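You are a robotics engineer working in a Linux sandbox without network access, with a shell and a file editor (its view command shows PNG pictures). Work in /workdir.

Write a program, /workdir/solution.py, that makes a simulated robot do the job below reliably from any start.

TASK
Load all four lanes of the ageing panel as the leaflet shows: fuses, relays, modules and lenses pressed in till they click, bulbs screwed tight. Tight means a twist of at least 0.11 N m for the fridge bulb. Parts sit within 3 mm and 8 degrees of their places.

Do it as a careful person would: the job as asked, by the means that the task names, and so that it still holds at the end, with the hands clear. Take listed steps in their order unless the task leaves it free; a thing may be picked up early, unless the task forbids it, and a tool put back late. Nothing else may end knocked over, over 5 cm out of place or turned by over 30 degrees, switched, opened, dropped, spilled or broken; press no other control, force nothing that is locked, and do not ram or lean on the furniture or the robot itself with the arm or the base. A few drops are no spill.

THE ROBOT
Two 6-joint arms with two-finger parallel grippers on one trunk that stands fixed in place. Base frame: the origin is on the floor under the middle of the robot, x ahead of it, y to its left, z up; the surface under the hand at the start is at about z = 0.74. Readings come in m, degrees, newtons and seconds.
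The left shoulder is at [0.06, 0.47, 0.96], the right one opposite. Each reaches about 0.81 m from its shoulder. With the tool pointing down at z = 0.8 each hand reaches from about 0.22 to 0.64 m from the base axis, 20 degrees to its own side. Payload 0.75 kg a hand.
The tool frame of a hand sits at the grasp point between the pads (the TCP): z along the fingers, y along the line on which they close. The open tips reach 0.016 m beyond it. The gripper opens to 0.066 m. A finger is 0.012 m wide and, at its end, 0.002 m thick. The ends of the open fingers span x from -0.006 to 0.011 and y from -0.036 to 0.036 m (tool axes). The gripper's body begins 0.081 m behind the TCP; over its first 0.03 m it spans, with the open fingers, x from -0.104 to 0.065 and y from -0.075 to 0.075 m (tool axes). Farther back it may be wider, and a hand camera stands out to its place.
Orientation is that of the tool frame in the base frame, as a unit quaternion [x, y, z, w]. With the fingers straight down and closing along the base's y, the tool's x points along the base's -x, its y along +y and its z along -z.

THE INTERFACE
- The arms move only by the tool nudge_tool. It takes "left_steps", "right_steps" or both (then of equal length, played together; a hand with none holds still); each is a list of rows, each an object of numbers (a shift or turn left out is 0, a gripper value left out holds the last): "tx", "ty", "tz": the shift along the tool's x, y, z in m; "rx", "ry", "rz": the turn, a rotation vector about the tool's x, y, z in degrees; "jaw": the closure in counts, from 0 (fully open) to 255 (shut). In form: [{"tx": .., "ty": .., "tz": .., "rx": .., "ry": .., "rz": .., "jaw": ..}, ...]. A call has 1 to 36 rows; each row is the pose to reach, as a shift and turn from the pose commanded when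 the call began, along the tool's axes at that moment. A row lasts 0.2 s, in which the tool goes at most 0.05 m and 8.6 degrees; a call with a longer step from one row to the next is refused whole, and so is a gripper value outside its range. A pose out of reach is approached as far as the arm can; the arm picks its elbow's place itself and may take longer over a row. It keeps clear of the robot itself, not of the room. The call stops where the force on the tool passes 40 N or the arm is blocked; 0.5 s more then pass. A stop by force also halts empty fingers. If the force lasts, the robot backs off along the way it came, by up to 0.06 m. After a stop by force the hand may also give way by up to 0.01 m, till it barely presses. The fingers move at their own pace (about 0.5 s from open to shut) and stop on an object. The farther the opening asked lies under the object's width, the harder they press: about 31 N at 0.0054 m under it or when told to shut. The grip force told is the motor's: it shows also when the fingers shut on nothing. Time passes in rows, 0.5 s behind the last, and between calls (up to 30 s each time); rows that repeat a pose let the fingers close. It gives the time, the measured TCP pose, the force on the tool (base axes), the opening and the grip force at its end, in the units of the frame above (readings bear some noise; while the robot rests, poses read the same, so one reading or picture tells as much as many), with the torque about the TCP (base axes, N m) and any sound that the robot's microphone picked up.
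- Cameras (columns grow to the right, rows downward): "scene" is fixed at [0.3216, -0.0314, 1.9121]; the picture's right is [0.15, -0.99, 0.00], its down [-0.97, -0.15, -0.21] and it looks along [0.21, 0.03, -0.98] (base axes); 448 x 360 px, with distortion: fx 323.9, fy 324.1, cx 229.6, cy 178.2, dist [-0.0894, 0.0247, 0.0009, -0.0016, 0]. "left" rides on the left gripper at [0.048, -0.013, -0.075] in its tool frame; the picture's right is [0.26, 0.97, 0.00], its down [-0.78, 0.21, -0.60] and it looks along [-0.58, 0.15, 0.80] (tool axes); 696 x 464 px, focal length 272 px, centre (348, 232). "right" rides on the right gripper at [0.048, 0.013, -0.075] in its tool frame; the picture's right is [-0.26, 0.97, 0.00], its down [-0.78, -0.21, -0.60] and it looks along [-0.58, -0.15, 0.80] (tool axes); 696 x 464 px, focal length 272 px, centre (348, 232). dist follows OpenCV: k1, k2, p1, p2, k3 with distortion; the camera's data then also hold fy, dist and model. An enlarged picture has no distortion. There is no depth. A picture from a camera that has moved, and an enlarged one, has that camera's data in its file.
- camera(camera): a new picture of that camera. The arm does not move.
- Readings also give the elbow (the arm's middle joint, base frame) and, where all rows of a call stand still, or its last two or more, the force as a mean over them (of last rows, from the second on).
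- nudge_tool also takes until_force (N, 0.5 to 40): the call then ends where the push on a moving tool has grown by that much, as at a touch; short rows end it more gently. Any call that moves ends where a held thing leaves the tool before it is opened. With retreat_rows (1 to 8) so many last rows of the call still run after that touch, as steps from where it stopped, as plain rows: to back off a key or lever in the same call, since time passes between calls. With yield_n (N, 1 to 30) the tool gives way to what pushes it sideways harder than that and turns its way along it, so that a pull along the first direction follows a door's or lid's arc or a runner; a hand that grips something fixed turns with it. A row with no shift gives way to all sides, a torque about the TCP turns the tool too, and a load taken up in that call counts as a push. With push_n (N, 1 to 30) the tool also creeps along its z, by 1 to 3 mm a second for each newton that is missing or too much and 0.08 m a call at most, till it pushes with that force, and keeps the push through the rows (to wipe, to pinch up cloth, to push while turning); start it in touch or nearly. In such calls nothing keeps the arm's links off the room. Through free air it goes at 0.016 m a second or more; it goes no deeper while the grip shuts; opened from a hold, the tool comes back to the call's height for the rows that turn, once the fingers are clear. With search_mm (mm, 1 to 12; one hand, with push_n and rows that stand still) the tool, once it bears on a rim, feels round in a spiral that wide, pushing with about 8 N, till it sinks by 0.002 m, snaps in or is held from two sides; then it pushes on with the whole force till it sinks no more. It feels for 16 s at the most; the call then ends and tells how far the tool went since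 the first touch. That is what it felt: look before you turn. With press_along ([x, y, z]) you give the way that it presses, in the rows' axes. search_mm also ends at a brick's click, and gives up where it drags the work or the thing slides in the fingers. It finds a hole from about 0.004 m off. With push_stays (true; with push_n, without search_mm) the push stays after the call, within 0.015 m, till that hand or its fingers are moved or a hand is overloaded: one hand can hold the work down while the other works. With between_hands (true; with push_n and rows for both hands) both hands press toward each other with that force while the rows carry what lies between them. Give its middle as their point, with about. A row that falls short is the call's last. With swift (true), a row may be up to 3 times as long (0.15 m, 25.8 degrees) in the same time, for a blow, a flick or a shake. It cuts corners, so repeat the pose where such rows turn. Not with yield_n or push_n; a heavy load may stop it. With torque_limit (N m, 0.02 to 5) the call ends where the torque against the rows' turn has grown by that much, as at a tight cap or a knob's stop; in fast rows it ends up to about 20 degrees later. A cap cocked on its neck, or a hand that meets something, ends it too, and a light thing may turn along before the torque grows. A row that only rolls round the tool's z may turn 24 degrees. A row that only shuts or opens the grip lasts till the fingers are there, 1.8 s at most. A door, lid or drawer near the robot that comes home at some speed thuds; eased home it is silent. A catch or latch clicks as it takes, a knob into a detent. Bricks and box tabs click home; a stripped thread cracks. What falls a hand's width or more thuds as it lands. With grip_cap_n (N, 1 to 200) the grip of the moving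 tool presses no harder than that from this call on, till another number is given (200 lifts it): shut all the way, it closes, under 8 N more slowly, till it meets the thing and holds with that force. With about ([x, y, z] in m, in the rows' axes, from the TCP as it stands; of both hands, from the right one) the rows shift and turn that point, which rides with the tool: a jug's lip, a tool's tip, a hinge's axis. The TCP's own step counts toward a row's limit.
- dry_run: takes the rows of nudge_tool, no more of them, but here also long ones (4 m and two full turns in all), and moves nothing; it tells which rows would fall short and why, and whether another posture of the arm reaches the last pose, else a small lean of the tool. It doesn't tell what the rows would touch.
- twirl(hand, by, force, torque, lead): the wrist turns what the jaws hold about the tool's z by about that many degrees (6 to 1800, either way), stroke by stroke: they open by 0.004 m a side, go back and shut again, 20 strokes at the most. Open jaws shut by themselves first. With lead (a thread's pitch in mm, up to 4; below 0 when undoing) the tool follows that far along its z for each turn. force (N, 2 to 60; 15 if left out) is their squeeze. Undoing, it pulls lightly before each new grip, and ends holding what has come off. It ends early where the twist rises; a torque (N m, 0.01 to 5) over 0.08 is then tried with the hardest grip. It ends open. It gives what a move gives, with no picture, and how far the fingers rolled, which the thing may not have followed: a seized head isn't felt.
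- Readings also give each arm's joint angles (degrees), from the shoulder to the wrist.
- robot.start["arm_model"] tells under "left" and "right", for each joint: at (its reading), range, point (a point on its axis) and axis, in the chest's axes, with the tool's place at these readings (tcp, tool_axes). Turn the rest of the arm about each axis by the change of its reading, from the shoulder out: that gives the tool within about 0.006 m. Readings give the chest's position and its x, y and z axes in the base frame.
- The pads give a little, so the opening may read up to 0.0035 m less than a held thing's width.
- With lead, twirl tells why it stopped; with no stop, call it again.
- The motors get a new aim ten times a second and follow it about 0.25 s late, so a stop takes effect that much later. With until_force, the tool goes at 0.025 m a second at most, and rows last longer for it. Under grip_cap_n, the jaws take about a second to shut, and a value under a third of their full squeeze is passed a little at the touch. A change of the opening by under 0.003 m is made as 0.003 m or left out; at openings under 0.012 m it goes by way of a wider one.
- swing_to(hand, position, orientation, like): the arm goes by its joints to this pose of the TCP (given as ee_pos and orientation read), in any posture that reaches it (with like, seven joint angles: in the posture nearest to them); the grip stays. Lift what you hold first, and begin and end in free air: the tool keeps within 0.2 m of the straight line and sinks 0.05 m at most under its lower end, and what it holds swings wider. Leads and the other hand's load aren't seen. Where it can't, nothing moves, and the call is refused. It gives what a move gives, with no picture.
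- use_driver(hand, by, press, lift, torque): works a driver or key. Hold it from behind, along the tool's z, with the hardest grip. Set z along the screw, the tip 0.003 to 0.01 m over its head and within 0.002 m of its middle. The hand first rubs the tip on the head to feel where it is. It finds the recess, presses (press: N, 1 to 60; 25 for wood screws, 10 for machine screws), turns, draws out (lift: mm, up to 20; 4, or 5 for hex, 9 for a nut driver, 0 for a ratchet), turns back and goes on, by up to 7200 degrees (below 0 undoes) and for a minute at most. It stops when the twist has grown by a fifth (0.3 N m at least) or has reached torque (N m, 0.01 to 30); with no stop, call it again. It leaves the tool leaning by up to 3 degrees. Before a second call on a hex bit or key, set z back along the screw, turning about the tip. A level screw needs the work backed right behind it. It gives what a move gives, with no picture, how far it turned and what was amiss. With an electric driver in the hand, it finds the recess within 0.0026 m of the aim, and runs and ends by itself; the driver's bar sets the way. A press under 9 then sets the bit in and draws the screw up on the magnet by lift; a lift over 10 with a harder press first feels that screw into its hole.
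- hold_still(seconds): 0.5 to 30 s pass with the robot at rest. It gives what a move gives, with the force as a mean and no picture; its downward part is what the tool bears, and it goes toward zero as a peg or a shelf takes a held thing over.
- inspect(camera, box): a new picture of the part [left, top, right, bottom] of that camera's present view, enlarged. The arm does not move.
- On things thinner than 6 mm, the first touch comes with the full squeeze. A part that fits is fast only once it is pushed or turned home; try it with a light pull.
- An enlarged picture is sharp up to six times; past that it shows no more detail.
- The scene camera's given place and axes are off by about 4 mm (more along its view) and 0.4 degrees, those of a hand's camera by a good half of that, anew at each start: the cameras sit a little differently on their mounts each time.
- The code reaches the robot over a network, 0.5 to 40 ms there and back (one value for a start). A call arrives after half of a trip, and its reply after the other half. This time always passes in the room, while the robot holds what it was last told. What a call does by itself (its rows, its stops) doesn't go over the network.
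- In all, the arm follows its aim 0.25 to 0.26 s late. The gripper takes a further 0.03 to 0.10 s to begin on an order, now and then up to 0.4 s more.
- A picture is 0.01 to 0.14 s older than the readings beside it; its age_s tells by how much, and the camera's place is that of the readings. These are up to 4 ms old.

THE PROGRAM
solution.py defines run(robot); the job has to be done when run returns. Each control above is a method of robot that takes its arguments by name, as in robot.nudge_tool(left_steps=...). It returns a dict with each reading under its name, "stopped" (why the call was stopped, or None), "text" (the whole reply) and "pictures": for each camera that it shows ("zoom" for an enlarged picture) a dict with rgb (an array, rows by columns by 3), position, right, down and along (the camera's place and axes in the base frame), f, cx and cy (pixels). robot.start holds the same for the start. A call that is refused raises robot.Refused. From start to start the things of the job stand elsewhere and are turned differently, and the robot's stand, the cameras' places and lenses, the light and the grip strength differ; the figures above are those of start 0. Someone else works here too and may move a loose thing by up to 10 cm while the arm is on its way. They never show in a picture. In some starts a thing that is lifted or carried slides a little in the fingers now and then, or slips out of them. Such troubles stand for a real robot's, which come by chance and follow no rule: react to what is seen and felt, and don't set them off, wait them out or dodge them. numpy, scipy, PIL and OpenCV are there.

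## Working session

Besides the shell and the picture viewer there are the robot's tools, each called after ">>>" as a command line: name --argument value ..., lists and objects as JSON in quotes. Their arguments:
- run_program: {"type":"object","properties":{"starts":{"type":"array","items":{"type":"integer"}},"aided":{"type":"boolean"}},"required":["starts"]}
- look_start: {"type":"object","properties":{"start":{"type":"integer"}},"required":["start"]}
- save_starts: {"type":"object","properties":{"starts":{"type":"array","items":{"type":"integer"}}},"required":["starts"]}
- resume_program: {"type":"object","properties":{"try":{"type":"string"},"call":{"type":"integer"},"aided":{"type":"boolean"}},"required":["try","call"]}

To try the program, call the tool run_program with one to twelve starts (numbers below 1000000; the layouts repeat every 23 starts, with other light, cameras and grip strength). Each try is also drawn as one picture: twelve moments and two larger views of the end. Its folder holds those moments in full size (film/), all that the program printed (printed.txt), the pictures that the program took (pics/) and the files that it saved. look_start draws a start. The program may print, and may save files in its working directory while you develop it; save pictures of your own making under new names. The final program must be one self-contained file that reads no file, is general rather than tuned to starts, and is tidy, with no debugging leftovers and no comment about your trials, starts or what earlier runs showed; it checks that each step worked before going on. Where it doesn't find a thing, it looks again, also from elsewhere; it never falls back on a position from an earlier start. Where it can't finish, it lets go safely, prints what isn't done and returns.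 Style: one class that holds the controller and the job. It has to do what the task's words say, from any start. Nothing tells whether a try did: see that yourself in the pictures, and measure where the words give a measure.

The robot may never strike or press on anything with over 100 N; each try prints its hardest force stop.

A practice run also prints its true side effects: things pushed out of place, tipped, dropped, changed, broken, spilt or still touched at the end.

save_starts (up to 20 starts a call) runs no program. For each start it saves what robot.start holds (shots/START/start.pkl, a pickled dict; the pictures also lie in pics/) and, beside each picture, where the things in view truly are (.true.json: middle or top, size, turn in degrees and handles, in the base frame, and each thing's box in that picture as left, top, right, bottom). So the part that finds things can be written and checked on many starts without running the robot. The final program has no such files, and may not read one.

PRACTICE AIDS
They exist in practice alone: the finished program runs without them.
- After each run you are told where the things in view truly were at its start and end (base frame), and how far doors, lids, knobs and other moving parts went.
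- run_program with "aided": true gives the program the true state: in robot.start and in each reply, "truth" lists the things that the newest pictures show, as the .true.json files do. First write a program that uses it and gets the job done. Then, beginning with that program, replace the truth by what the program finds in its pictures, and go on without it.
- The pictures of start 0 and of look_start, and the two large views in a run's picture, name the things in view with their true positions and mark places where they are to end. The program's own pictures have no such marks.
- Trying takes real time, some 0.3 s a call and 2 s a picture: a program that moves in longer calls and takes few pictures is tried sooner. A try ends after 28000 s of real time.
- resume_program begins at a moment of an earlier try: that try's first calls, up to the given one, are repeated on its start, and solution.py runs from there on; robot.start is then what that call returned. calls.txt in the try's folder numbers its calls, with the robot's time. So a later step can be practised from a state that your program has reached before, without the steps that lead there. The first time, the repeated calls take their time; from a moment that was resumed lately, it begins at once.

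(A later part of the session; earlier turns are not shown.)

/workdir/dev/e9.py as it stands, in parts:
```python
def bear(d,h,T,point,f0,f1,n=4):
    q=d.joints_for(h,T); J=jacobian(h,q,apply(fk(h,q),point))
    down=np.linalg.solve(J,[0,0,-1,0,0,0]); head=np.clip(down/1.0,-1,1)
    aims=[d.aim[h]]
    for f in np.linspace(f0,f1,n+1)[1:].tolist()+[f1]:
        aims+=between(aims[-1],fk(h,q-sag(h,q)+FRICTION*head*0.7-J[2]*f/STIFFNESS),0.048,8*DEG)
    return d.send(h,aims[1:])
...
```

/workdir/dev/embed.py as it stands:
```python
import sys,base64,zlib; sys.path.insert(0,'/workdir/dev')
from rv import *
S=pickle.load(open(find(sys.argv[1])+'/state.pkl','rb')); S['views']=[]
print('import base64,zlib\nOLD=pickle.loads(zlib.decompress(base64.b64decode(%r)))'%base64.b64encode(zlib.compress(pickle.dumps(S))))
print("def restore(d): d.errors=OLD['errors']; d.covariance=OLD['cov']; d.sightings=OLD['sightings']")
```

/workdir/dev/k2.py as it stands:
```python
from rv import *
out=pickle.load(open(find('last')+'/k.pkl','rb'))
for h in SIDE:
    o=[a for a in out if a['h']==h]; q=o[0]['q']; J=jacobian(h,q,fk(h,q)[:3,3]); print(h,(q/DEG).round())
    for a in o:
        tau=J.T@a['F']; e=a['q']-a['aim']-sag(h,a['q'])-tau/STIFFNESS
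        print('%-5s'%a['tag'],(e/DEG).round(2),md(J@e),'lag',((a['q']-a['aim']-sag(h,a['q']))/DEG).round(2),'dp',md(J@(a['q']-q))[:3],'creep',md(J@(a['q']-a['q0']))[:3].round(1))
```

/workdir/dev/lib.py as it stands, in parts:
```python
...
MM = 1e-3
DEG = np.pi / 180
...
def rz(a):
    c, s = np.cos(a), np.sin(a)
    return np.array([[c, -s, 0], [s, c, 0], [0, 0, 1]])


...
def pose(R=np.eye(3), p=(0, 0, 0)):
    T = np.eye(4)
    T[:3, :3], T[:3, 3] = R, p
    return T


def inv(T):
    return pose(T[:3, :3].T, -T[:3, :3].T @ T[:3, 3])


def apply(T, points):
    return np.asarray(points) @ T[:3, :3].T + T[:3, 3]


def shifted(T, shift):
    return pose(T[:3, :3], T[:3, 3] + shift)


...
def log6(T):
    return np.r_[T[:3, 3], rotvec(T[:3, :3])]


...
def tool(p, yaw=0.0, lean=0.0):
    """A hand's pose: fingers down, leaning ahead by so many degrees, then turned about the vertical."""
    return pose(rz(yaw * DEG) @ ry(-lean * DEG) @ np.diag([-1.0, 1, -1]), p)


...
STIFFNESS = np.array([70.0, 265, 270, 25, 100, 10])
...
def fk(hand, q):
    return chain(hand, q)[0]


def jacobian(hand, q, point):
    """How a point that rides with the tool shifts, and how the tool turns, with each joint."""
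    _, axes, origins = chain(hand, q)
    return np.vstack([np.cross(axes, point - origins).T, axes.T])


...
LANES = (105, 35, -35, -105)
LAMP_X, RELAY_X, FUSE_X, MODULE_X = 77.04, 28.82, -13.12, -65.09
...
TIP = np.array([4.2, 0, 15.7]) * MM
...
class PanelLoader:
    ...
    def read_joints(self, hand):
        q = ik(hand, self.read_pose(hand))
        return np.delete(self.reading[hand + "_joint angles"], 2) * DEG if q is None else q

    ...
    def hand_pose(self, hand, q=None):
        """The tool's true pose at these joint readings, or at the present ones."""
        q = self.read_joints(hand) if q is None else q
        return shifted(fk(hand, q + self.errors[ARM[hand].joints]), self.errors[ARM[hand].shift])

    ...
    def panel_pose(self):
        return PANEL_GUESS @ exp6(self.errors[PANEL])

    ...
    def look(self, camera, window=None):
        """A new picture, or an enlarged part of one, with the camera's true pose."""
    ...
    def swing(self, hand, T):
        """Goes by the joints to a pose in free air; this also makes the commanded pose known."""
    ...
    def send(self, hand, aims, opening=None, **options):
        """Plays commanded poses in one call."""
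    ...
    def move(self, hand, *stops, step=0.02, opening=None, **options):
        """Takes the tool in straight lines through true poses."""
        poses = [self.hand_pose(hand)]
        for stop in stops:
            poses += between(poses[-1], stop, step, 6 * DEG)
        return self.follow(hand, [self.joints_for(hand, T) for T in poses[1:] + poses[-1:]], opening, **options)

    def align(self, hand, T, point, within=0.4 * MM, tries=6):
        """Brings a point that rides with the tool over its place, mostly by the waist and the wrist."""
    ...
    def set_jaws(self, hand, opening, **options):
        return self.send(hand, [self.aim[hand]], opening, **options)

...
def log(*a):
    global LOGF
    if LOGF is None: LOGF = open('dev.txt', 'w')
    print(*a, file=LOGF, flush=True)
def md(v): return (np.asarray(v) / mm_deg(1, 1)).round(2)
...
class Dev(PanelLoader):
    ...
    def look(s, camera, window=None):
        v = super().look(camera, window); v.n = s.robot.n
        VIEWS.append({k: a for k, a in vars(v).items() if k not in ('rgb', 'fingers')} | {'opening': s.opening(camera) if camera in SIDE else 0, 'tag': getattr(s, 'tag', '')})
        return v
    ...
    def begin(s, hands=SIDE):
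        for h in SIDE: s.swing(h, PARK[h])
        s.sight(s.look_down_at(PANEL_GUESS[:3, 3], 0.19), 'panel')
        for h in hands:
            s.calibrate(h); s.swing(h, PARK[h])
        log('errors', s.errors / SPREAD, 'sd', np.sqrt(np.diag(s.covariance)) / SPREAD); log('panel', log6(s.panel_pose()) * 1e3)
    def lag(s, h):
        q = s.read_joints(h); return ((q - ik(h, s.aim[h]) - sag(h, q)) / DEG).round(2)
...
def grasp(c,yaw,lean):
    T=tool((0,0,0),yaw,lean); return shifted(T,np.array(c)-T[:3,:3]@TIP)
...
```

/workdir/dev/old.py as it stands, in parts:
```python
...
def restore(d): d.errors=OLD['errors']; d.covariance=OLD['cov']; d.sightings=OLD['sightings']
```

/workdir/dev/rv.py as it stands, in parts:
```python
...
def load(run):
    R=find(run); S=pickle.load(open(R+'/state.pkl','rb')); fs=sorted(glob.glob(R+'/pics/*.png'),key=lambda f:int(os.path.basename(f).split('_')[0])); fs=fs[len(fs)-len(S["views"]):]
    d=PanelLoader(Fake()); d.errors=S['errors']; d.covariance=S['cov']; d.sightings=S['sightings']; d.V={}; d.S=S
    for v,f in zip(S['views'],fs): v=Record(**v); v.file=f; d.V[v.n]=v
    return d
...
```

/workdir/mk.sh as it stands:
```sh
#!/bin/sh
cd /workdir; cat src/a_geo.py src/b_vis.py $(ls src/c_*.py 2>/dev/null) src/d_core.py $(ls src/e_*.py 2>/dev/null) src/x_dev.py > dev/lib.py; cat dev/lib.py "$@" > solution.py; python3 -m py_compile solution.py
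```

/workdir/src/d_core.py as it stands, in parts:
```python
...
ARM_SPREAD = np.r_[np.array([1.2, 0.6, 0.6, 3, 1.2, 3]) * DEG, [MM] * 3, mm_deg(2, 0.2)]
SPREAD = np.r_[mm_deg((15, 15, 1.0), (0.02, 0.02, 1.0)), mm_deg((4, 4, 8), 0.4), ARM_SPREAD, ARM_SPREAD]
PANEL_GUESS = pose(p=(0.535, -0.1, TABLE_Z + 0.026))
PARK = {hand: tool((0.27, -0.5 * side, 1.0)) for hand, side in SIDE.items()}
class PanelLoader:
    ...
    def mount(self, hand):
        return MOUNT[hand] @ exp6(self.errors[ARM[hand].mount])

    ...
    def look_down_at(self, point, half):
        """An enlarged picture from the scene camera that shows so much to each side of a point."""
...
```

```bash
cd /workdir/dev && python3 k2.py
```

```text
left [ 53.  60.  42. -43.  55.  72.]
zero  [-0.25 -0.61  0.3   0.33  0.01 -0.11] [ 1.45  1.82  4.48 -0.36  0.07  0.25] lag [-0.06 -0.85  0.12  0.06 -0.13  0.09] dp [0. 0. 0.] creep [-0.1  0.  -1.2]
zero  [-0.56 -0.73  0.47 -0.2  -0.12  0.27] [ 4.79  4.85  5.85 -0.35 -0.34  0.62] lag [-0.01 -0.88  0.38 -0.1  -0.16  0.31] dp [-0.6  0.3 -1. ] creep [-0.6  0.3 -0.8]
zero  [ 0.08 -0.64  0.29  0.32 -0.06  0.15] [-1.14 -1.35  5.   -0.61  0.02  0.05] lag [-0.01 -0.77  0.21  0.1  -0.07  0.15] dp [-0.8  0.1 -1.6] creep [-0.2 -0.2 -0.5]
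zero  [-0.64 -0.51  0.28 -0.12 -0.07 -0.02] [ 5.47  5.43  4.48 -0.16 -0.26  0.55] lag [ 0.   -0.72  0.21  0.05 -0.03  0.07] dp [-0.9  0.2 -2.1] creep [-0.1  0.1 -0.4]
zero  [ 0.19 -0.71  0.3   0.01 -0.24  0.2 ] [-1.25 -2.68  6.53 -0.63 -0.32 -0.21] lag [ 0.   -0.73  0.32 -0.   -0.11  0.16] dp [-1.    0.29 -2.6 ] creep [-0.1 -0.  -0.3]
tiny  [-0.02 -0.85  0.67 -0.08 -0.45 -0.03] [ 0.23 -0.56  6.04 -0.37 -0.32 -0.31] lag [-0.02 -0.87  0.66 -0.03 -0.41  0.21] dp [-1.09  0.29 -2.9 ] creep [-0.1 -0.  -0.2]
tiny  [ 0.27 -0.65  0.35  0.04 -0.25  0.11] [-2.1  -3.17  5.4  -0.51 -0.23 -0.35] lag [ 0.01 -0.69  0.36 -0.04 -0.16  0.23] dp [-1.1   0.29 -3.2 ] creep [-0.   0.  -0.3]
tiny  [ 0.21 -0.74  0.39 -0.07 -0.27  0.36] [-1.37 -2.65  6.4  -0.68 -0.35 -0.15] lag [ 0.02 -0.7   0.42 -0.07 -0.19  0.28] dp [-1.19  0.29 -3.4 ] creep [-0.1 -0.  -0.2]
tiny  [ 0.31 -0.67  0.37 -0.1  -0.34  0.19] [-2.09 -3.65  5.86 -0.54 -0.37 -0.42] lag [ 0.03 -0.65  0.4  -0.09 -0.21  0.31] dp [-1.19  0.19 -3.8 ] creep [ 0.  -0.1 -0.4]
tiny  [ 0.01 -0.66  0.32 -0.07 -0.34 -0.13] [ 0.39 -1.17  5.96 -0.36 -0.37 -0.34] lag [-0.01 -0.64  0.36  0.08 -0.22  0.07] dp [-1.19  0.19 -4.  ] creep [-0.  -0.  -0.2]
tiny  [ 0.12 -0.67  0.39  0.04 -0.35  0.04] [-0.83 -2.07  5.47 -0.5  -0.25 -0.31] lag [ 0.   -0.66  0.43  0.05 -0.24  0.12] dp [-1.29  0.19 -4.1 ] creep [-0.1 -0.  -0.1]
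tiny  [-0.09 -0.54  0.37  0.1  -0.31  0.22] [ 0.61 -0.04  3.87 -0.55 -0.12  0.07] lag [ 0.01 -0.62  0.36  0.07 -0.22  0.1 ] dp [-1.29  0.09 -4.2 ] creep [-0.  -0.1 -0.1]
tiny  [-0.38 -0.63  0.32 -0.22 -0.22  0.11] [ 3.69  2.73  5.9  -0.34 -0.43  0.26] lag [ 0.01 -0.6   0.35  0.06 -0.22  0.11] dp [-1.29  0.09 -4.3 ] creep [ 0.  -0.  -0.1]
tiny  [-0.05 -0.61  0.2  -0.11 -0.28  0.12] [ 1.08 -0.76  6.34 -0.54 -0.43 -0.08] lag [ 0.01 -0.55  0.26  0.08 -0.2   0.08] dp [-1.29 -0.11 -4.4 ] creep [-0.  -0.2 -0.1]
tiny  [ 0.03 -0.59  0.28  0.02 -0.21  0.16] [-0.02 -0.98  5.13 -0.5  -0.24 -0.05] lag [ 0.03 -0.56  0.3   0.06 -0.21  0.12] dp [-1.39 -0.11 -4.5 ] creep [-0.1 -0.  -0.1]
small [ 0.83 -0.8  -0.32 -0.19 -1.15  0.25] [ -3.87 -12.84  12.82  -1.72  -1.2   -1.46] lag [ 0.06 -0.79  0.01 -0.01 -0.18  0.13] dp [ 0.41 -2.01  0.  ] creep [ 0.2 -0.1 -0.1]
small [ 0.06 -0.4   0.04  0.38  0.12  0.26] [-0.92 -0.92  3.57 -0.62  0.12  0.29] lag [ 0.08 -0.53 -0.11 -0.01 -0.14  0.18] dp [ 0.11 -1.11 -1.8 ] creep [ 0.   0.5 -1.1]
small [ 0.13 -0.52 -0.21 -0.18 -0.41  0.05] [ 0.6  -3.73  8.2  -0.79 -0.72 -0.41] lag [-0.06 -0.5  -0.11 -0.02 -0.15  0.05] dp [ 0.01 -1.01 -2.3 ] creep [ 0.  -0.  -0.2]
small [-0.67 -0.31  0.09  0.18  0.13 -0.07] [ 5.16  5.85  2.55 -0.14  0.05  0.74] lag [-0.06 -0.46 -0.04  0.18 -0.05 -0.03] dp [-0.39 -0.41 -4.2 ] creep [-0.   0.1 -0.4]
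small [ 0.04 -0.41  0.1   0.23 -0.12  0.15] [-0.39 -1.28  3.86 -0.57 -0.05  0.03] lag [-0.05 -0.45  0.07  0.12 -0.13  0.07] dp [-0.59 -0.21 -4.5 ] creep [-0.1  0.2 -0.2]
small [-0.5  -0.32  0.39  0.26  0.43  0.13] [2.76 6.11 0.35 0.09 0.39 0.93] lag [-0.01 -0.44  0.14  0.07 -0.16  0.17] dp [-0.89  0.08 -5.2 ] creep [-0.2  0.2 -0.6]
small [-0.05 -0.36  0.07  0.06  0.21  0.01] [ 0.38  0.71  3.52 -0.13 -0.07  0.21] lag [ 0.05 -0.31  0.    0.08 -0.05  0.05] dp [-1.09  0.18 -5.5 ] creep [-0.2  0.1 -0.2]
small [-0.36 -0.15  0.41  0.25  0.32  0.09] [ 1.47  4.83 -1.67  0.21  0.45  0.68] lag [-0.03 -0.29  0.16  0.   -0.18  0.25] dp [-1.28  0.87 -6.91] creep [-0.2  0.2 -0.3]
small [ 0.37 -0.69  0.13 -0.41 -0.9   0.54] [-1.03 -6.48  8.82 -1.19 -0.95 -0.68] lag [ 0.01 -0.6   0.39 -0.1  -0.25  0.34] dp [-0.59 -0.31 -3.9 ] creep [ 0.3 -0.3  0.6]
small [ 0.78 -0.53 -0.18  0.14 -0.52  0.27] [-5.2  -9.91  7.61 -1.19 -0.5  -0.91] lag [-0.02 -0.47 -0.02  0.04 -0.07  0.07] dp [-0.49 -0.61 -3.7 ] creep [ 0.1 -0.2  0.2]
big   [-0.06 -0.23  0.3   0.51  0.53 -0.24] [-1.24  2.32 -0.66  0.27  0.61  0.36] lag [ 0.06 -0.39  0.05  0.2   0.06  0.08] dp [-1.67  0.75 -8.31] creep [-0.2  0.3 -0.5]
big   [-0.61  0.25 -0.02  0.4   0.76 -0.08] [ 3.35  7.71 -4.17  0.51  0.69  1.15] lag [-0.14  0.31 -0.25  0.27 -0.02 -0.12] dp [ -3.7    2.07 -12.85] creep [-0.2 -0.   0.3]
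big   [ 0.44 -0.4   0.1  -0.19 -0.56  0.13] [-2.57 -5.81  4.86 -0.59 -0.51 -0.77] lag [ 0.13 -0.37  0.27  0.06 -0.06  0.33] dp [ -1.79   2.01 -11.52] creep [ 0.5 -0.2  0.9]
big   [-0.28  0.2  -0.25 -0.1   0.49  0.35] [ 2.41  3.76 -0.94  0.1   0.06  0.84] lag [ 0.21  0.29 -0.35 -0.01  0.02  0.31] dp [ -1.71   2.21 -11.02] creep [0.1 0.2 0.4]
big   [-0.18  0.42 -0.23  0.41  0.65 -0.08] [ 0.17  3.32 -4.8   0.4   0.66  0.65] lag [-0.1   0.51 -0.42  0.08 -0.1  -0.07] dp [ -2.49   3.09 -11.44] creep [-0.2  0.   0.5]
big   [ 1.13 -0.99  0.24 -0.05 -1.17  0.59] [ -7.62 -14.43  11.05  -1.77  -0.87  -1.52] lag [ 0.1  -1.05  0.49 -0.15 -0.28  0.47] dp [ 1.33 -2.04 -4.08] creep [ 0.2 -0.2  0.1]
big   [-0.41 -0.12  0.32  0.06  0.19  0.75] [ 2.52  4.83 -1.04 -0.28  0.24  1.07] lag [-0.   -0.11  0.17 -0.14 -0.33  0.46] dp [-1.17 -1.13 -6.19] creep [-0.2  0.   0.2]
big   [ 0.78 -1.59  0.76 -0.78 -1.34  1.04] [ -3.65 -10.6   16.1   -1.83  -1.53  -1.11] lag [ 0.04 -1.43  1.15 -0.43 -0.42  0.8 ] dp [-0.41 -4.38 -2.47] creep [ 0.  -0.3 -0.1]
big   [-0.09  0.32  0.    0.59  0.95 -0.19] [-1.52  3.8  -5.66  0.67  0.96  0.71] lag [ 0.15  0.19 -0.33  0.13  0.17  0.09] dp [  0.36   1.42 -11.5 ] creep [-0.   0.1  0.2]
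big   [-1.66  0.36 -0.05 -0.39  0.97 -0.11] [13.15 18.3  -3.9   1.2   0.2   2.15] lag [-0.09  0.58 -0.28  0.14 -0.2   0.02] dp [ -0.62   2.21 -12.72] creep [-0.3  0.2  0.7]
down  [-0.51  0.16  0.06  0.28  0.78 -0.06] [ 2.74  7.14 -3.46  0.57  0.6   1.05] lag [-0.03  0.13 -0.14  0.2   0.24  0.02] dp [ -1.35   1.54 -10.32] creep [-0.1 -0.3  0.8]
down  [-0.79 -0.06  0.54  0.21  0.65  0.41] [ 4.42 10.2  -3.84  0.4   0.67  1.56] lag [-0.03 -0.12  0.26  0.04 -0.11  0.29] dp [-1.36  1.25 -9.42] creep [ 0.3 -0.4  0.9]
down  [-0.48 -0.22  0.23 -0.18  0.24 -0.21] [ 3.83  5.47  1.13  0.43 -0.05  0.46] lag [-0.03 -0.14  0.17  0.11 -0.07  0.07] dp [-1.27  1.05 -8.71] creep [ 0.2 -0.1  0.5]
down  [ 0.05 -0.2   0.14 -0.15  0.14 -0.03] [-0.31  0.23  1.63  0.15 -0.11 -0.01] lag [ 0.01 -0.15  0.11 -0.01  0.01  0.25] dp [-1.37  0.86 -8.11] creep [-0.1 -0.3  0.4]
down  [-0.36 -0.11  0.36  0.22  0.46 -0.3 ] [ 1.52  5.32 -1.9   0.59  0.47  0.51] lag [-0.   -0.2   0.12  0.07 -0.11  0.1 ] dp [-1.27  0.46 -7.61] creep [-0.1  0.1 -0.2]
down  [-0.42 -0.26  0.24  0.01  0.21 -0.22] [3.02 4.66 1.25 0.28 0.07 0.42] lag [ 0.01 -0.28  0.14  0.1  -0.06  0.06] dp [-1.38  0.47 -6.91] creep [-0.  -0.1  0.2]
down  [-0.23 -0.22  0.25  0.29  0.38 -0.16] [0.75 3.37 0.01 0.22 0.37 0.43] lag [ 0.01 -0.34  0.08  0.14  0.07  0.08] dp [-1.38  0.58 -6.01] creep [ 0.2 -0.6  0.7]
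down  [ 0.39 -0.15 -0.89  0.41  0.15 -0.72] [-1.98 -5.99  6.78 -0.46 -0.27 -0.71] lag [-0.01 -0.18 -0.81  0.53  0.49 -0.52] dp [-0.57 -0.51 -3.09] creep [ 0.3 -0.4  0.2]
down  [-0.82 -0.27 -0.11  0.13  0.65 -0.21] [6.45 8.38 3.11 0.19 0.08 1.14] lag [-0.01 -0.29 -0.32  0.22  0.06 -0.09] dp [-0.59 -0.41 -4.1 ] creep [-0.1  0.5 -1.7]
down  [ 0.05 -0.26 -0.01  0.58  0.25 -0.24] [-1.41 -0.56  1.73 -0.22  0.37  0.07] lag [-0.02 -0.34 -0.16  0.24 -0.05 -0.16] dp [-0.69 -0.31 -4.5 ] creep [-0.   0.1 -0.4]
right [ 24.  29.  94.  30.  50. -84.]
zero  [-0.1  -0.39 -0.22 -0.61 -0.15  0.21] [ 3.01 -1.28  3.74 -0.2  -0.81 -0.02] lag [ 0.15 -0.59 -0.31 -0.29 -0.    0.1 ] dp [0. 0. 0.] creep [-0.5 -0.5 -1.2]
zero  [ 0.07 -0.48 -0.27 -0.13 -0.25  0.59] [ 2.86  1.27  5.31  0.24 -0.7  -0.5 ] lag [ 0.16 -0.54 -0.22 -0.3  -0.06  0.16] dp [-0.4 -0.2 -0.9] creep [-0.3 -0.1 -0.8]
zero  [-0.12 -0.38 -0.22 -0.35 -0.32  0.52] [ 3.61 -0.73  4.05  0.02 -0.74 -0.53] lag [ 0.14 -0.48 -0.17 -0.38 -0.07  0.24] dp [-0.6 -0.7 -1.7] creep [-0.1 -0.5 -0.7]
zero  [ 0.1  -0.3  -0.11 -0.31 -0.3   0.24] [ 1.76  0.59  2.84 -0.04 -0.65 -0.07] lag [ 0.13 -0.45 -0.11 -0.34 -0.15  0.18] dp [-0.69 -0.8  -2.2 ] creep [-0.1 -0.1 -0.4]
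zero  [ 0.27 -0.38 -0.09 -0.11 -0.29  0.32] [ 0.91  2.27  3.61  0.14 -0.59 -0.08] lag [ 0.16 -0.44 -0.08 -0.3  -0.22  0.24] dp [-0.79 -0.6  -2.4 ] creep [-0.1  0.  -0.3]
tiny  [ 0.12 -0.3  -0.13 -0.12 -0.12  0.38] [ 1.13  1.12  3.07  0.1  -0.38 -0.22] lag [ 0.09 -0.37 -0.12 -0.26 -0.05  0.17] dp [-0.89 -1.   -2.81] creep [-0.1 -0.3 -0.3]
tiny  [-0.33 -0.36 -0.17 -0.41 -0.22  0.16] [ 4.   -2.62  3.49 -0.07 -0.75 -0.35] lag [ 0.07 -0.34 -0.11 -0.24 -0.08  0.13] dp [-0.89 -1.1  -3.11] creep [ 0.  -0.1 -0.2]
tiny  [-0.18 -0.3  -0.11 -0.33 -0.21  0.38] [ 2.78 -1.52  2.77 -0.06 -0.52 -0.44] lag [ 0.09 -0.33 -0.09 -0.26 -0.13  0.22] dp [-0.89 -1.1  -3.31] creep [ 0.   0.  -0.2]
tiny  [-0.1  -0.31 -0.22 -0.29 -0.22  0.09] [ 3.03 -0.55  3.47  0.02 -0.74 -0.11] lag [ 0.09 -0.28 -0.15 -0.26 -0.13  0.23] dp [-0.69 -1.   -3.41] creep [ 0.1 -0.1  0. ]
tiny  [-0.02 -0.21 -0.22 -0.16 -0.27  0.37] [ 2.67  0.27  2.77  0.09 -0.54 -0.38] lag [ 0.08 -0.25 -0.17 -0.26 -0.13  0.21] dp [-0.59 -1.   -3.5 ] creep [ 0.1  0.  -0.1]
tiny  [-0.1  -0.27 -0.25 -0.17 -0.27  0.19] [ 3.27 -0.24  3.39  0.11 -0.69 -0.3 ] lag [ 0.09 -0.25 -0.17 -0.26 -0.13  0.22] dp [-0.59 -0.99 -3.6 ] creep [0. 0. 0.]
tiny  [ 0.32 -0.3  -0.21  0.02 -0.11  0.25] [ 0.52  3.09  3.6   0.24 -0.44  0.03] lag [ 0.08 -0.23 -0.17 -0.25 -0.14  0.2 ] dp [-0.49 -0.99 -3.7 ] creep [ 0.1 -0.   0. ]
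tiny  [-0.26 -0.23 -0.25 -0.4  -0.3   0.11] [ 4.18 -1.97  2.85 -0.07 -0.81 -0.27] lag [ 0.08 -0.2  -0.18 -0.24 -0.17  0.18] dp [-0.48 -0.99 -3.9 ] creep [ 0.   0.  -0.1]
tiny  [-0.31 -0.15 -0.23 -0.45 -0.31  0.07] [ 4.19 -2.52  2.04 -0.15 -0.75 -0.26] lag [ 0.06 -0.17 -0.18 -0.23 -0.17  0.15] dp [-0.38 -1.09 -4.1 ] creep [ 0.1 -0.1 -0.2]
tiny  [ 0.04 -0.13 -0.15 -0.23 -0.17  0.28] [ 1.54  0.25  1.68 -0.04 -0.37 -0.17] lag [ 0.07 -0.17 -0.18 -0.23 -0.18  0.15] dp [-0.38 -1.09 -4.1 ] creep [0. 0. 0.]
small [ 0.52 -0.3  -0.1   0.02 -0.1   0.21] [-1.04  4.32  3.12  0.2  -0.36  0.28] lag [ 0.16 -0.31 -0.12 -0.27 -0.11  0.14] dp [-0.38 -1.29 -4.51] creep [ 0.  -0.2 -0.3]
small [-0.29 -0.31 -0.12 -0.02 -0.29  0.01] [ 3.58 -1.47  3.33  0.19 -0.67 -0.41] lag [-0.1  -0.29 -0.02 -0.17 -0.13 -0.13] dp [-0.18 -1.19 -4.4 ] creep [0.2 0.1 0.1]
small [-0.04 -0.15  0.24 -0.77  0.15  0.01] [-1.13 -2.65 -0.82 -0.65 -0.05  0.43] lag [ 0.   -0.19 -0.01 -0.25 -0.19  0.07] dp [-1.57 -1.69 -5.22] creep [-0.5 -0.2 -0.3]
small [ 0.04 -0.14  0.22 -0.41 -0.19  0.13] [-0.39 -1.09 -0.36 -0.33 -0.18  0.06] lag [ 0.1  -0.17  0.11 -0.2  -0.35  0.08] dp [-1.77 -1.59 -5.22] creep [-0.2  0.2 -0. ]
small [ 0.03 -0.25  0.14 -0.18 -0.3  -0.01] [ 0.65 -0.29  1.29 -0.06 -0.44  0.01] lag [ 0.05 -0.25  0.14 -0.21 -0.3   0.06] dp [-1.77 -1.69 -5.12] creep [-0.  -0.1  0.1]
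small [-0.17 -0.32  0.09 -0.34 -0.23  0.33] [ 1.75 -1.94  1.91 -0.14 -0.39 -0.38] lag [ 0.07 -0.23  0.08 -0.24 -0.26  0.11] dp [-1.87 -1.79 -5.32] creep [-0.1 -0.1 -0.2]
small [ 0.72 -0.25  0.21  0.15 -0.22  0.23] [-3.4   5.26  1.22  0.16 -0.08  0.34] lag [ 0.13 -0.27  0.16 -0.23 -0.32  0.14] dp [-1.87 -1.89 -5.42] creep [ 0.  -0.1 -0.1]
small [ 0.28 -0.36  0.25  0.04 -0.46  0.01] [-0.48  1.94  1.93  0.13 -0.49  0.05] lag [ 0.1  -0.36  0.32 -0.19 -0.38  0.05] dp [-1.57 -1.79 -5.02] creep [0.3 0.1 0.3]
small [-0.17 -0.41  0.06  0.08 -0.5   0.19] [ 2.87 -0.68  3.37  0.26 -0.66 -0.59] lag [ 0.06 -0.3   0.2  -0.13 -0.39 -0.  ] dp [-1.27 -1.79 -4.81] creep [0.2 0.  0.2]
small [ 0.02 -0.4   0.14 -0.07 -0.41 -0.12] [ 1.27  0.11  2.75  0.1  -0.69 -0.  ] lag [ 0.02 -0.38  0.2  -0.15 -0.31  0.  ] dp [-1.27 -1.79 -4.71] creep [ 0.  -0.1 -0. ]
big   [-0.33 -0.66 -0.04 -0.18 -0.7   0.48] [ 5.32 -1.94  5.71  0.23 -1.12 -0.95] lag [ 0.32 -0.67  0.22 -0.29 -0.17  0.31] dp [-0.47 -1.69 -5.11] creep [ 0.6  0.4 -0.1]
big   [ 0.67  0.52  0.21 -0.09  0.33 -0.24] [-6.28  3.59 -5.63 -0.4   0.83  1.07] lag [-0.05  0.64 -0.11 -0.   -0.43 -0.17] dp [-3.45 -3.19 -6.05] creep [-0.4 -0.1  0.5]
big   [-0.14 -0.35  0.34 -0.46 -0.07  0.43] [-0.19 -2.67  0.75 -0.34 -0.05 -0.32] lag [-0.07 -0.51  0.12 -0.15 -0.2   0.14] dp [-4.31 -1.79 -8.95] creep [-0.6 -0.2 -0.4]
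big   [-0.44 -0.59  0.14  0.13 -0.91 -0.03] [ 5.42 -2.43  4.61  0.38 -1.2  -0.86] lag [ 0.03 -0.53  0.43 -0.03 -0.49  0.04] dp [-1.88  0.72 -4.51] creep [0.5 0.3 0.4]
big   [ 0.43  0.05 -0.19  0.03 -0.09 -0.07] [-0.76  3.59  0.57  0.09 -0.23  0.43] lag [ 0.15  0.17 -0.21 -0.05 -0.35  0.12] dp [-2.58  0.52 -4.51] creep [-0.5 -0.2 -0. ]
big   [-0.05 -0.7  -0.04  0.27 -0.75  0.06] [ 4.17  1.2   6.58  0.6  -1.23 -0.56] lag [-0.05 -0.66  0.24 -0.17 -0.35  0.14] dp [ 1.32  3.49 -1.49] creep [0.4 0.5 0.2]
big   [ 0.37  0.18  0.18 -0.56  0.33  0.32] [-4.02  0.62 -3.11 -0.61  0.57  0.52] lag [ 0.19  0.13 -0.14 -0.25 -0.15  0.06] dp [-3.55 -0.97 -7.04] creep [-0.3 -1.  -0.2]
big   [-0.05 -0.26 -0.02  0.04 -0.68 -0.16] [ 3.16  0.19  2.48  0.22 -0.92 -0.22] lag [ 0.2  -0.07  0.25 -0.28 -0.4   0.01] dp [-2.46 -1.38 -6.63] creep [0.7 0.1 0.3]
big   [ 0.08  0.27  0.02 -0.35  0.38  0.3 ] [-2.15 -0.6  -2.83 -0.42  0.61  0.17] lag [-0.17  0.22 -0.26 -0.24 -0.   -0.09] dp [-5.12 -0.42 -8.65] creep [-0.5  0.  -0.1]
big   [-0.11  0.3   0.22 -0.15 -0.28 -0.16] [-0.16 -1.88 -3.79 -0.3   0.1  -0.01] lag [ 0.04  0.5   0.25 -0.08 -0.48 -0.08] dp [-6.24 -0.44 -7.66] creep [0.2 0.3 1.1]
down  [ 0.36 -0.29  0.01 -0.01 -0.42  0.51] [ 0.21  2.86  2.44  0.16 -0.41 -0.27] lag [ 0.27 -0.3   0.14 -0.43 -0.13  0.3 ] dp [-2.98 -0.78 -4.82] creep [0.5 0.1 0.2]
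down  [ 0.12 -0.19  0.11 -0.18 -0.11  0.23] [-0.38  0.37  0.86 -0.09 -0.14 -0.04] lag [ 0.14 -0.23  0.06 -0.22 -0.09  0.05] dp [-2.28 -1.09 -4.82] creep [ 0.2 -0.1 -0.1]
down  [ 0.13 -0.15  0.01 -0.36 -0.23  0.56] [ 0.49  0.19  0.84 -0.19 -0.21 -0.29] lag [ 0.18 -0.28 -0.02 -0.39 -0.07  0.22] dp [-1.98 -0.99 -4.21] creep [0.1 0.1 0.1]
down  [ 0.48 -0.17 -0.05 -0.23 -0.13  0.4 ] [-1.19  3.19  1.47 -0.07 -0.22  0.18] lag [ 0.17 -0.27 -0.07 -0.42 -0.05  0.41] dp [-1.68 -0.99 -4.01] creep [0.3 0.1 0.1]
down  [-0.41 -0.23 -0.11 -0.71 -0.08  0.58] [ 3.42 -4.22  1.75 -0.39 -0.38 -0.59] lag [ 0.15 -0.26 -0.12 -0.42  0.02  0.24] dp [-1.59 -1.09 -3.91] creep [ 0.3 -0.1  0. ]
down  [-0.03 -0.15 -0.07 -0.61  0.02  0.27] [ 0.91 -1.37  1.   -0.37 -0.28  0.06] lag [ 0.11 -0.22 -0.14 -0.42  0.02  0.2 ] dp [-1.38 -1.29 -4.11] creep [-0.1 -0.1 -0.1]
down  [ 0.18 -0.16  0.11 -0.46  0.09  0.42] [-1.34  0.01  0.28 -0.34  0.05  0.08] lag [ 0.1  -0.25 -0.03 -0.38 -0.04  0.15] dp [-1.68 -1.49 -4.32] creep [-0.1 -0.1 -0.2]
down  [ 0.13 -0.31  0.03  0.01 -0.27  0.48] [ 0.71  1.24  2.57  0.16 -0.3  -0.42] lag [ 0.09 -0.3   0.05 -0.28 -0.19  0.19] dp [-1.48 -1.49 -4.21] creep [0.3 0.1 0. ]
down  [-0.07 -0.36  0.05 -0.46 -0.06  0.44] [ 1.03 -1.46  2.29 -0.21 -0.31 -0.25] lag [ 0.11 -0.31  0.03 -0.39 -0.08  0.31] dp [-1.78 -1.59 -4.12] creep [0. 0. 0.]
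down  [-0.03 -0.34 -0.03 -0.04 -0.35  0.53] [ 2.13  0.14  3.04  0.17 -0.44 -0.64] lag [ 0.09 -0.31  0.04 -0.29 -0.17  0.2 ] dp [-1.48 -1.49 -4.11] creep [ 0.   0.  -0.1]
```

```bash
cd /workdir && grep -n "heard" runs/*/dev.txt | cut -c1-900; grep -c . runs/017_start0/calls.txt; sed -n '36,46p' runs/017_start0/calls.txt | cut -c1-300; python3 -c "
import json;d=json.load(open('shots/0/pics/000_scene.true.json'));print(json.dumps(d)[:900])"; ls runs/017_start0/film
```

```text
runs/013_start0/dev.txt:97:   #86 nudge r 3 {'push_n': 25, 'search_mm': 4, 'press_along': [0.416, -0.027, 0.909]} t 108.9 p [ 467.5 -128.5  798.4] F [-2.6, -3.3, 2.8] [0.32, -0.18, 0.14] w 0.0357 31.1 the right tool went since the first touch: [-0.0003, -0.0033, -0.0058] / heard: snap / stopped in row 3 (right hand): it sank and bears again, or is held from two sides; the commanded pose is now the measured one
84
36 45.1 s nudge_tool
37 46.3 s nudge_tool
38 47.4 s nudge_tool
39 48.5 s nudge_tool
40 49.7 s nudge_tool
41 50.8 s nudge_tool
42 51.9 s nudge_tool
43 52.0 s camera
44 53.5 s nudge_tool
45 54.8 s nudge_tool
46 54.9 s camera
{"time_s": 0.0, "things": [{"name": "banded fuse", "centre": [0.544, 0.303, 0.753], "size": [0.051, 0.014, 0.014], "yaw": 12.0, "tilt": 9, "foot_top_z": [0.745, 0.761], "box": [148, 167, 152, 181]}, {"name": "banded fuse", "centre": [0.556, 0.247, 0.753], "size": [0.051, 0.014, 0.014], "yaw": 12.0, "tilt": 9, "foot_top_z": [0.745, 0.761], "box": [163, 166, 168, 180]}, {"name": "banded fuse", "centre": [0.567, 0.192, 0.753], "size": [0.051, 0.014, 0.014], "yaw": 12.0, "tilt": 9, "foot_top_z": [0.745, 0.761], "box": [179, 165, 182, 179]}, {"name": "banded fuse", "centre": [0.579, 0.133, 0.753], "size": [0.051, 0.014, 0.014], "yaw": 12.0, "tilt": 9, "foot_top_z": [0.745, 0.761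], "box": [195, 164, 199, 178]}, {"name": "blue relay", "centre": [0.349, 0.263, 0.758], "size": [0.028, 0.022, 0.036], "yaw": -117.0, "tilt": 0, "foot_top_z": [0.74, 0.776]}, {"name": "black relay", "centre": [0.361, 
00_0s.png
01_12s.png
02_17s.png
03_28s.png
04_35s.png
05_46s.png
06_52s.png
07_65s.png
08_71s.png
09_82s.png
10_88s.png
11_95s.png
```

```bash
cd /workdir && cat dev/ba3.py | head -80; cat dev/mont.py
```

```text
import sys; sys.path.insert(0,'dev')
from ba2 import *
MOUNT={'right':exp6(np.array([0.048,0.013,-0.0753,-0.449,-0.5815,1.7595])),'left':exp6(np.array([0.048,-0.013,-0.0753,-0.544,-0.417,1.264]))}
def refine2(points_fn,p,free,V,iters,width=2.0,damp=1.0):
    for it in range(iters):
        H=np.eye(len(free))*damp; g=np.zeros(len(free)); sh=[]; cache={}
        for x in V:
            if x.arg not in cache:
                S=points_fn(p,*x.arg); M=model([solid(*s) for s in S]); off=np.cumsum([0]+[len(s[0]) for s in S]); base=np.vstack([s[0] for s in S]); D=[]
                for k in free:
                    q=dict(p); q[k]+=0.01; D.append((np.vstack([s[0] for s in points_fn(q,*x.arg)])-base)/0.01*MM)
                cache[x.arg]=M,off,np.array(D)
            M,off,D=cache[x.arg]; v=x.v or load_view(x.f); oth=getattr(x,'others',())
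            r=fit(v,M,x.T0,x.B,oth,z=x.z,reaches=(6,3)); x.T=r.T; x.z=r.z; x.share=r.share; sh.append(r.share)
            if r.share<0.25: continue
            o=outline(v,M,r.T,oth,spacing=3); at,w=edge_marks(v,o,8)
            w=w*np.exp(-0.5*(at/width)**2); w/=w.sum(1,keepdims=True)+0.15; W=w.sum(1); res=(w*at).sum(1)/(W+1e-9); W=W*min(1,60/len(W))/0.13
            J=edge_jacobian(v,o,r.T); dP=D[:,off[o.own[:,0]]+o.own[:,1]]*(1-o.t)[:,None]+D[:,off[o.own[:,0]]+o.own[:,2]]*o.t[:,None]
            K=np.einsum('kni,ni->nk',dP,J[:,:3]@r.T[:3,:3]); J=J@x.B
            A=np.linalg.inv(J.T@(J*W[:,None])+np.eye(J.shape[1])); C=K.T@(J*W[:,None])
            H+=K.T@(K*W[:,None])-C@A@C.T; g+=K.T@(W*res)-C@A@(J.T@(W*res)-r.z)
        dp=np.linalg.solve(H,g)
        for k,d in zip(free,dp): p[k]+=d
    print(np.mean(sh).round(3),np.abs(dp).max().round(2),free[np.abs(dp).argmax()],{k:round(float(v),2) for k,v in p.items()})
    return p
if __name__=='__main__':
    V=[]; p=dict(FP); M=finger_model(p,66.1)
    for i in range(40):
        for c in MOUNT:
            f=f'shots/{i}/pics/000_{c}.png'; v=load_view(f); T0=inv(MOUNT[c]); B=spread_at(MOUNT[c]@inv(MOUNT[c]),1.5,0.15)
            V.append(Record(f=f,v=None,T0=T0,B=B,z=search(v,M,T0,B,blurs=(3,1.8),tries=500),c=c,arg=(66.1,)))
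    for w in (4,3,2,1): p=refine2(finger_points,p,list(p),V,3,w)
    for c in MOUNT:
        E=np.array([np.r_[inv(x.T)[:3,3]-MOUNT[c][:3,3],rotvec(inv(x.T)[:3,:3]@MOUNT[c][:3,:3].T)] for x in V if x.c==c])*[1e3,1e3,1e3,57.3,57.3,57.3]
        print(c,E.mean(0),E.std(0))
    pickle.dump(p,open('dev/fp.pkl','wb'))
    ims=[]; T=None
    for f,w in (('058',66.1),('060',49),('062',33.1),('065',15.9)):
        v=load_view(f'runs/007_start0/pics/{f}_left.png'); M=finger_model(p,w); r=fit(v,M,V[1].T,spread_at(np.eye(4),1,0)); print(w,r.z,r.share); v.rgb=v.rgb*1.5; ims.append(draw(v,[r]))
    mont(ims,2,'v/a.png')
import sys, cv2, numpy as np
def mont(ims, cols, out=None, scale=1.0, labels=None):
    h=max(i.shape[0] for i in ims); w=max(i.shape[1] for i in ims)
    rows=(len(ims)+cols-1)//cols
    M=np.zeros((rows*h,cols*w,3),np.uint8)
    for k,i in enumerate(ims):
        i=i.copy()
        if i.ndim==2: i=cv2.cvtColor(i,cv2.COLOR_GRAY2BGR)
        if labels: cv2.putText(i,str(labels[k]),(4,16),cv2.FONT_HERSHEY_SIMPLEX,0.5,(0,0,255),1)
        M[k//cols*h:k//cols*h+i.shape[0],k%cols*w:k%cols*w+i.shape[1]]=i
    if scale!=1: M=cv2.resize(M,None,fx=scale,fy=scale,interpolation=cv2.INTER_AREA if scale<1 else cv2.INTER_CUBIC)
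    if out: cv2.imwrite(out,M)
    return M
if __name__=='__main__':
    out=sys.argv[1]; cols=int(sys.argv[2]); sc=float(sys.argv[3])
    mont([cv2.imread(f) for f in sys.argv[4:]],cols,out,sc,[f.split('/')[-1][:-4] for f in sys.argv[4:]])
```

```bash
cd /workdir && python3 dev/embed.py 17 > dev/old.py && sed -n '1,8p' dev/e9.py > dev/bear.py && sed -i '$d' dev/bear.py && cat > dev/e11.py <<'EOF'
def go(d):
    restore(d); h='left'
    S=d.panel_pose()@pose(rz(-90*DEG),np.array([FUSE_X,LANES[0],3.78])*MM); G1=grasp([0,0,5*MM],0,28)
    rel=lambda: log('rel',md(log6(inv(S)@d.hand_pose(h)@inv(G1))),'lag',d.lag(h),'q',(d.read_joints(h)/DEG).round())
    d.send(h,[shifted(d.aim[h],[0,0,0.03])]); d.swing(h,shifted(S@G1,[0,0,0.03])); d.look(h)
    d.move(h,shifted(S@G1,[0,0,0.001]),step=0.008); d.align(h,shifted(S@G1,[0,0,0.001]),TIP,tries=3); rel(); d.look(h)
    d.set_jaws(h,0); rel(); T=d.hand_pose(h); f0=0
    for f in (-3,-6,-9,-12,-15,-18,-21,-24):
        r=bear(d,h,T,TIP,f0,f,2); f0=f; rel()
        if d.hand_pose(h)[2,3]>T[2,3]+0.006: break
    d.look(h)
    A=shifted(T,[0,0,0.012]); d.move(h,A); d.align(h,A,TIP); d.move(h,T,step=0.004); rel(); d.look(h)
    q=d.read_joints(h); J=jacobian(h,q,apply(fk(h,q),TIP))[:3]; way=J@(-J[2]/STIFFNESS); way/=np.linalg.norm(way); log('way',way)
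    r=d.send(h,[d.aim[h]]*3,push_n=27,search_mm=2,press_along=(d.aim[h][:3,:3].T@way).tolist()); rel(); log(r['text'][-400:]); d.look(h)
    d.set_jaws(h,0.024); rel(); d.look(h); d.move(h,shifted(S@G1,[0,0,0.03])); d.look(h)
EOF
./mk.sh dev/old.py dev/bear.py dev/e11.py; tail -5 dev/bear.py
```

```text
    down=np.linalg.solve(J,[0,0,-1,0,0,0]); head=np.clip(down/1.0,-1,1)
    aims=[d.aim[h]]
    for f in np.linspace(f0,f1,n+1)[1:].tolist()+[f1]:
        aims+=between(aims[-1],fk(h,q-sag(h,q)+FRICTION*head*0.7-J[2]*f/STIFFNESS),0.048,8*DEG)
    return d.send(h,aims[1:])
```

>>> resume_program --try "017_start0" --call 45

```text
start 0: the program ran to its end; ended at 84 s after 29 calls; force stops 0; side effects: none; picture: runs/019_start0/film.png
truly, at the start (base frame, m): banded fuse middle [0.544, 0.303, 0.753], turned 12.0 degrees; banded fuse middle [0.556, 0.247, 0.753], turned 12.0 degrees; banded fuse middle [0.567, 0.192, 0.753], turned 12.0 degrees; banded fuse middle [0.579, 0.133, 0.753], turned 12.0 degrees; blue relay middle [0.349, 0.263, 0.758], turned -117.0 degrees; black relay middle [0.361, 0.069, 0.758], turned -86.0 degrees; black relay middle [0.352, 0.02, 0.758], turned -123.0 degrees; blue relay middle [0.471, 0.199, 0.758], turned -109.0 degrees; chip module middle [0.446, -0.334, 0.746], turned -121.0 degrees; chip module middle [0.511, -0.371, 0.746], turned -100.0 degrees; chip module middle [0.393, -0.405, 0.746], turned -88.0 degrees; chip module middle [0.421, -0.515, 0.746], turned -80.0 degrees; clear lens middle [0.584, -0.338, 0.751], turned -86.0 degrees; orange lens middle [0.683, -0.37, 0.751], turned -106.0 degrees; clear lens middle [0.587, -0.444, 0.751], turned -91.0 degrees; orange lens middle [0.662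, -0.528, 0.751], turned -76.0 degrees
truly, at the end (base frame, m): banded fuse middle [0.542, 0.31, 0.753], turned 12.0 degrees; banded fuse middle [0.554, 0.253, 0.753], turned 12.0 degrees; banded fuse middle [0.566, 0.196, 0.753], turned 12.0 degrees; banded fuse middle [0.521, 0.004, 0.775], turned -90.0 degrees; blue relay middle [0.349, 0.263, 0.758], turned -117.0 degrees; black relay middle [0.361, 0.069, 0.758], turned -86.0 degrees; black relay middle [0.352, 0.02, 0.758], turned -123.0 degrees; chip module middle [0.446, -0.334, 0.746], turned -121.0 degrees; chip module middle [0.511, -0.371, 0.746], turned -100.0 degrees; chip module middle [0.393, -0.405, 0.746], turned -88.0 degrees; chip module middle [0.421, -0.515, 0.746], turned -80.0 degrees; clear lens middle [0.584, -0.338, 0.751], turned -86.0 degrees; orange lens middle [0.683, -0.37, 0.751], turned -106.0 degrees; clear lens middle [0.587, -0.444, 0.751], turned -91.0 degrees; orange lens middle [0.662, -0.528, 0.751], turned -76.0 degrees; fridge bulb middle [0.667, 0.33, 0.776], turned -95.0 degrees
```

```bash
cd /workdir && cut -c1-420 runs/019_start0/dev.txt
```

```text
   #1 nudge l 1  t 55.6 p [515.6   8.1 803.6] F [1.5, -1.5, -4.2] [-0.08, -0.08, 0.11] w 0.0238 0.1 
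   #2 swing l 0  t 56.3 p [517.    9.9 804.1] F [9.9, -9.2, -3.8] [-0.02, 0.03, 0.0] w 0.0238 0.1 
   #4 nudge l 4  t 57.7 p [518.9   9.5 787.2] F [0.1, 0.4, 3.0] [0.13, 0.07, -0.1] w 0.0238 0.1 
   #5 nudge l 2  t 58.7 p [519.6  10.  785.5] F [10.1, -7.4, -1.3] [0.06, 0.18, -0.07] w 0.0238 0.0 
   #6 nudge l 2  t 59.6 p [519.9   9.9 785.6] F [6.4, -3.6, -1.6] [0.05, 0.14, -0.03] w 0.0238 0.0 
   #7 nudge l 2  t 60.5 p [519.9   9.9 785.3] F [8.9, -6.9, -1.9] [-0.02, 0.1, -0.04] w 0.0238 0.0 
rel [-0.42  0.39  0.73  0.15  0.07  0.14] lag [-0.02  0.03  0.   -0.32 -0.07  0.29] q [ 39.  65.  37.  22.  62. -61.]
   #9 nudge l 1  t 61.5 p [519.7   9.9 785.5] F [-7.1, 5.1, -0.6] [-0.14, -0.18, 0.11] w 0.0128 30.8 
rel [-0.39  0.17  0.95  0.07 -0.01  0.12] lag [-0.05 -0.02  0.08 -0.18 -0.06  0.22] q [ 39.  65.  37.  23.  62. -61.]
   #10 nudge l 3  t 62.6 p [519.8   9.9 785.5] F [-4.8, 3.9, -0.3] [0.22, -0.03, 0.0] w 0.0128 30.0 
rel [-0.42  0.29  0.93  0.15  0.07  0.14] lag [ 0.03 -0.18  0.18 -0.66  0.21  0.19] q [ 39.  65.  37.  22.  62. -61.]
   #11 nudge l 3  t 63.8 p [520.    9.9 785.2] F [10.0, -6.7, 0.1] [0.34, 0.09, -0.15] w 0.0128 31.1 
rel [-0.27  0.57  0.7   0.13 -0.42  0.24] lag [-0.1  -0.    1.1  -0.52 -0.34 -0.29] q [ 39.  65.  38.  23.  61. -61.]
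   #12 nudge l 3  t 64.9 p [519.8   9.8 787.4] F [-9.2, 8.3, -4.4] [0.07, -0.11, -0.02] w 0.0128 31.4 
rel [-0.21  0.25  2.89 -0.07 -0.26  0.34] lag [-0.06  0.41  0.86 -1.19  0.35  0.19] q [ 39.  65.  37.  23.  62. -61.]
   #13 nudge l 3  t 66.0 p [521.    4.2 794.4] F [1.2, -0.8, -3.4] [0.07, -0.03, -0.02] w 0.0128 31.1 
rel [ 5.84  1.58 10.14  0.24 -1.76  0.4 ] lag [-0.    0.71  0.41 -0.55  0.11 -0.07] q [ 39.  65.  37.  24.  61. -61.]
   #15 nudge l 2  t 67.0 p [519.   10.7 794. ] F [13.2, -11.1, -3.6] [-0.12, -0.09, 0.05] w 0.0128 30.6 
   #16 nudge l 2  t 67.9 p [521.    8.8 800.8] F [-0.3, 1.9, -3.2] [-0.14, -0.12, 0.06] w 0.0128 31.1 
   #17 nudge l 2  t 68.8 p [520.3  10.4 797.9] F [-1.1, -0.1, -2.4] [-0.13, -0.09, 0.06] w 0.0128 30.2 
   #18 nudge l 2  t 69.8 p [520.5   8.7 802.2] F [-8.2, 6.4, -0.5] [-0.12, -0.06, 0.05] w 0.0128 31.2 
   #19 nudge l 2  t 70.7 p [521.6   8.7 801. ] F [3.9, -3.0, 1.2] [0.05, 0.15, -0.07] w 0.0128 31.1 
   #20 nudge l 2  t 71.7 p [520.7   9.5 798.3] F [2.5, -2.4, -0.7] [0.09, -0.04, 0.0] w 0.0128 30.7 
   #21 nudge l 2  t 72.6 p [520.   10.  801.1] F [-7.7, 5.8, -0.2] [-0.14, -0.1, 0.07] w 0.0128 31.0 
   #22 nudge l 5  t 74.1 p [520.3   9.7 790.6] F [-2.0, 1.7, 5.4] [0.08, 0.15, -0.08] w 0.0128 30.3 
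rel [-0.18  0.7   6.07  0.15 -0.01 -0.22] lag [-0.03 -0.99 -1.15 -0.34  1.09  0.2 ] q [ 39.  65.  37.  22.  63. -61.]
way [-0.17   0.382 -0.908]
   #24 nudge l 3 {'push_n': 27, 'search_mm': 2, 'press_along': [0.744, -0.209, 0.634]} t 81.8 p [518.    9.4 781.6] F [-6.0, 4.3, -1.6] [-0.2, -0.11, 0.07] w 0.0128 30.7 the left tool went since the first touch: [-0.0008, 0.0009, -0.0056] / heard: snap / stopped in row 3 (left hand): it sank and bears again, or is held from two sides; the commanded pose is now the measured one
rel [ 1.27  0.82 -2.39  3.7  -4.69 -0.09] lag [ 0.   -1.44 -0.5   0.    0.    0.  ] q [ 39.  61.  49.  28.  51. -69.]
0209, -0.4591, 1.255]
left joints allow a turn about the tool's z of: [100.0, -240.0]
the left tool went since the first touch: [-0.0008, 0.0009, -0.0056]
chest position: [0.0001, 0.0, 0.9599]
chest axes: [[1.0, 0.0, -0.0001], [0.0, 1.0, 0.0], [0.0001, 0.0, 1.0]]
heard: snap
stopped in row 3 (left hand): it sank and bears again, or is held from two sides; the commanded pose is now the measured one
   #26 nudge l 1  t 82.8 p [518.   10.2 781.2] F [-3.0, 3.4, -0.4] [-0.08, -0.1, 0.09] w 0.0238 0.1 
rel [ 0.39  0.84 -2.84  3.8  -4.44 -0.14] lag [ 0.01 -1.5  -0.38 -0.31 -0.01  0.08] q [ 39.  61.  50.  28.  51. -69.]
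   #28 nudge l 3  t 84.0 p [524.1   6.7 831.1] F [-11.1, 9.1, 1.1] [-0.09, -0.13, 0.07] w 0.0238 0.0 
```

```bash
cd /workdir && sed -i 's/TABLE_Z + 0.026))/TABLE_Z + 0.0245))/; s/mm_deg((15, 15, 1.0)/mm_deg((15, 15, 0.3)/' src/d_core.py && cat > dev/e12.py <<'EOF'
def go(d):
    d.begin()
    d.tag='scene'
    for p in ((0.62,0.23,0.76),(0.45,0.17,0.76),(0.45,-0.41,0.75),(0.62,-0.42,0.75)): d.look_down_at(p,0.15)
    def shoot(h,p,yaw,lean,dist,zoom=False):
        T=tool((0,0,0),yaw,lean); C=T@d.mount(h); T=shifted(T,np.array(p)-apply(C,[0,-0.35*dist,dist]))
        d.swing(h,T); v=d.look(h)
        if zoom: d.look(h,[232,60,464,215])
    h='left'; d.tag='bulb'
    for yaw,lean in ((0,50),(-40,50),(20,35)):
        for y in (0.17,0.30): shoot(h,(0.66,y,0.776),yaw,lean,0.16,True)
    d.tag='fuse'
    for yaw,lean in ((0,10),(-80,30),(-40,30)): shoot(h,(0.567,0.192,0.753),yaw,lean,0.13,True)
    d.tag='relay'
    for p in ((0.471,0.199,0.758),(0.361,0.069,0.758)):
        for yaw,lean in ((-20,5),(-70,30),(20,30)): shoot(h,p,yaw,lean,0.14)
    d.swing(h,PARK[h]); h='right'; d.tag='module'
    for p in ((0.446,-0.334,0.746),(0.511,-0.371,0.746)):
        for yaw,lean in ((-20,5),(70,30),(20,30)): shoot(h,p,yaw,lean,0.13)
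    d.tag='lens'
    for p in ((0.584,-0.338,0.751),(0.662,-0.528,0.751)):
        for yaw,lean in ((0,20),(60,35),(-30,35)): shoot(h,p,yaw,lean,0.13)
EOF
./mk.sh dev/e12.py
```

```text
(no output)
```

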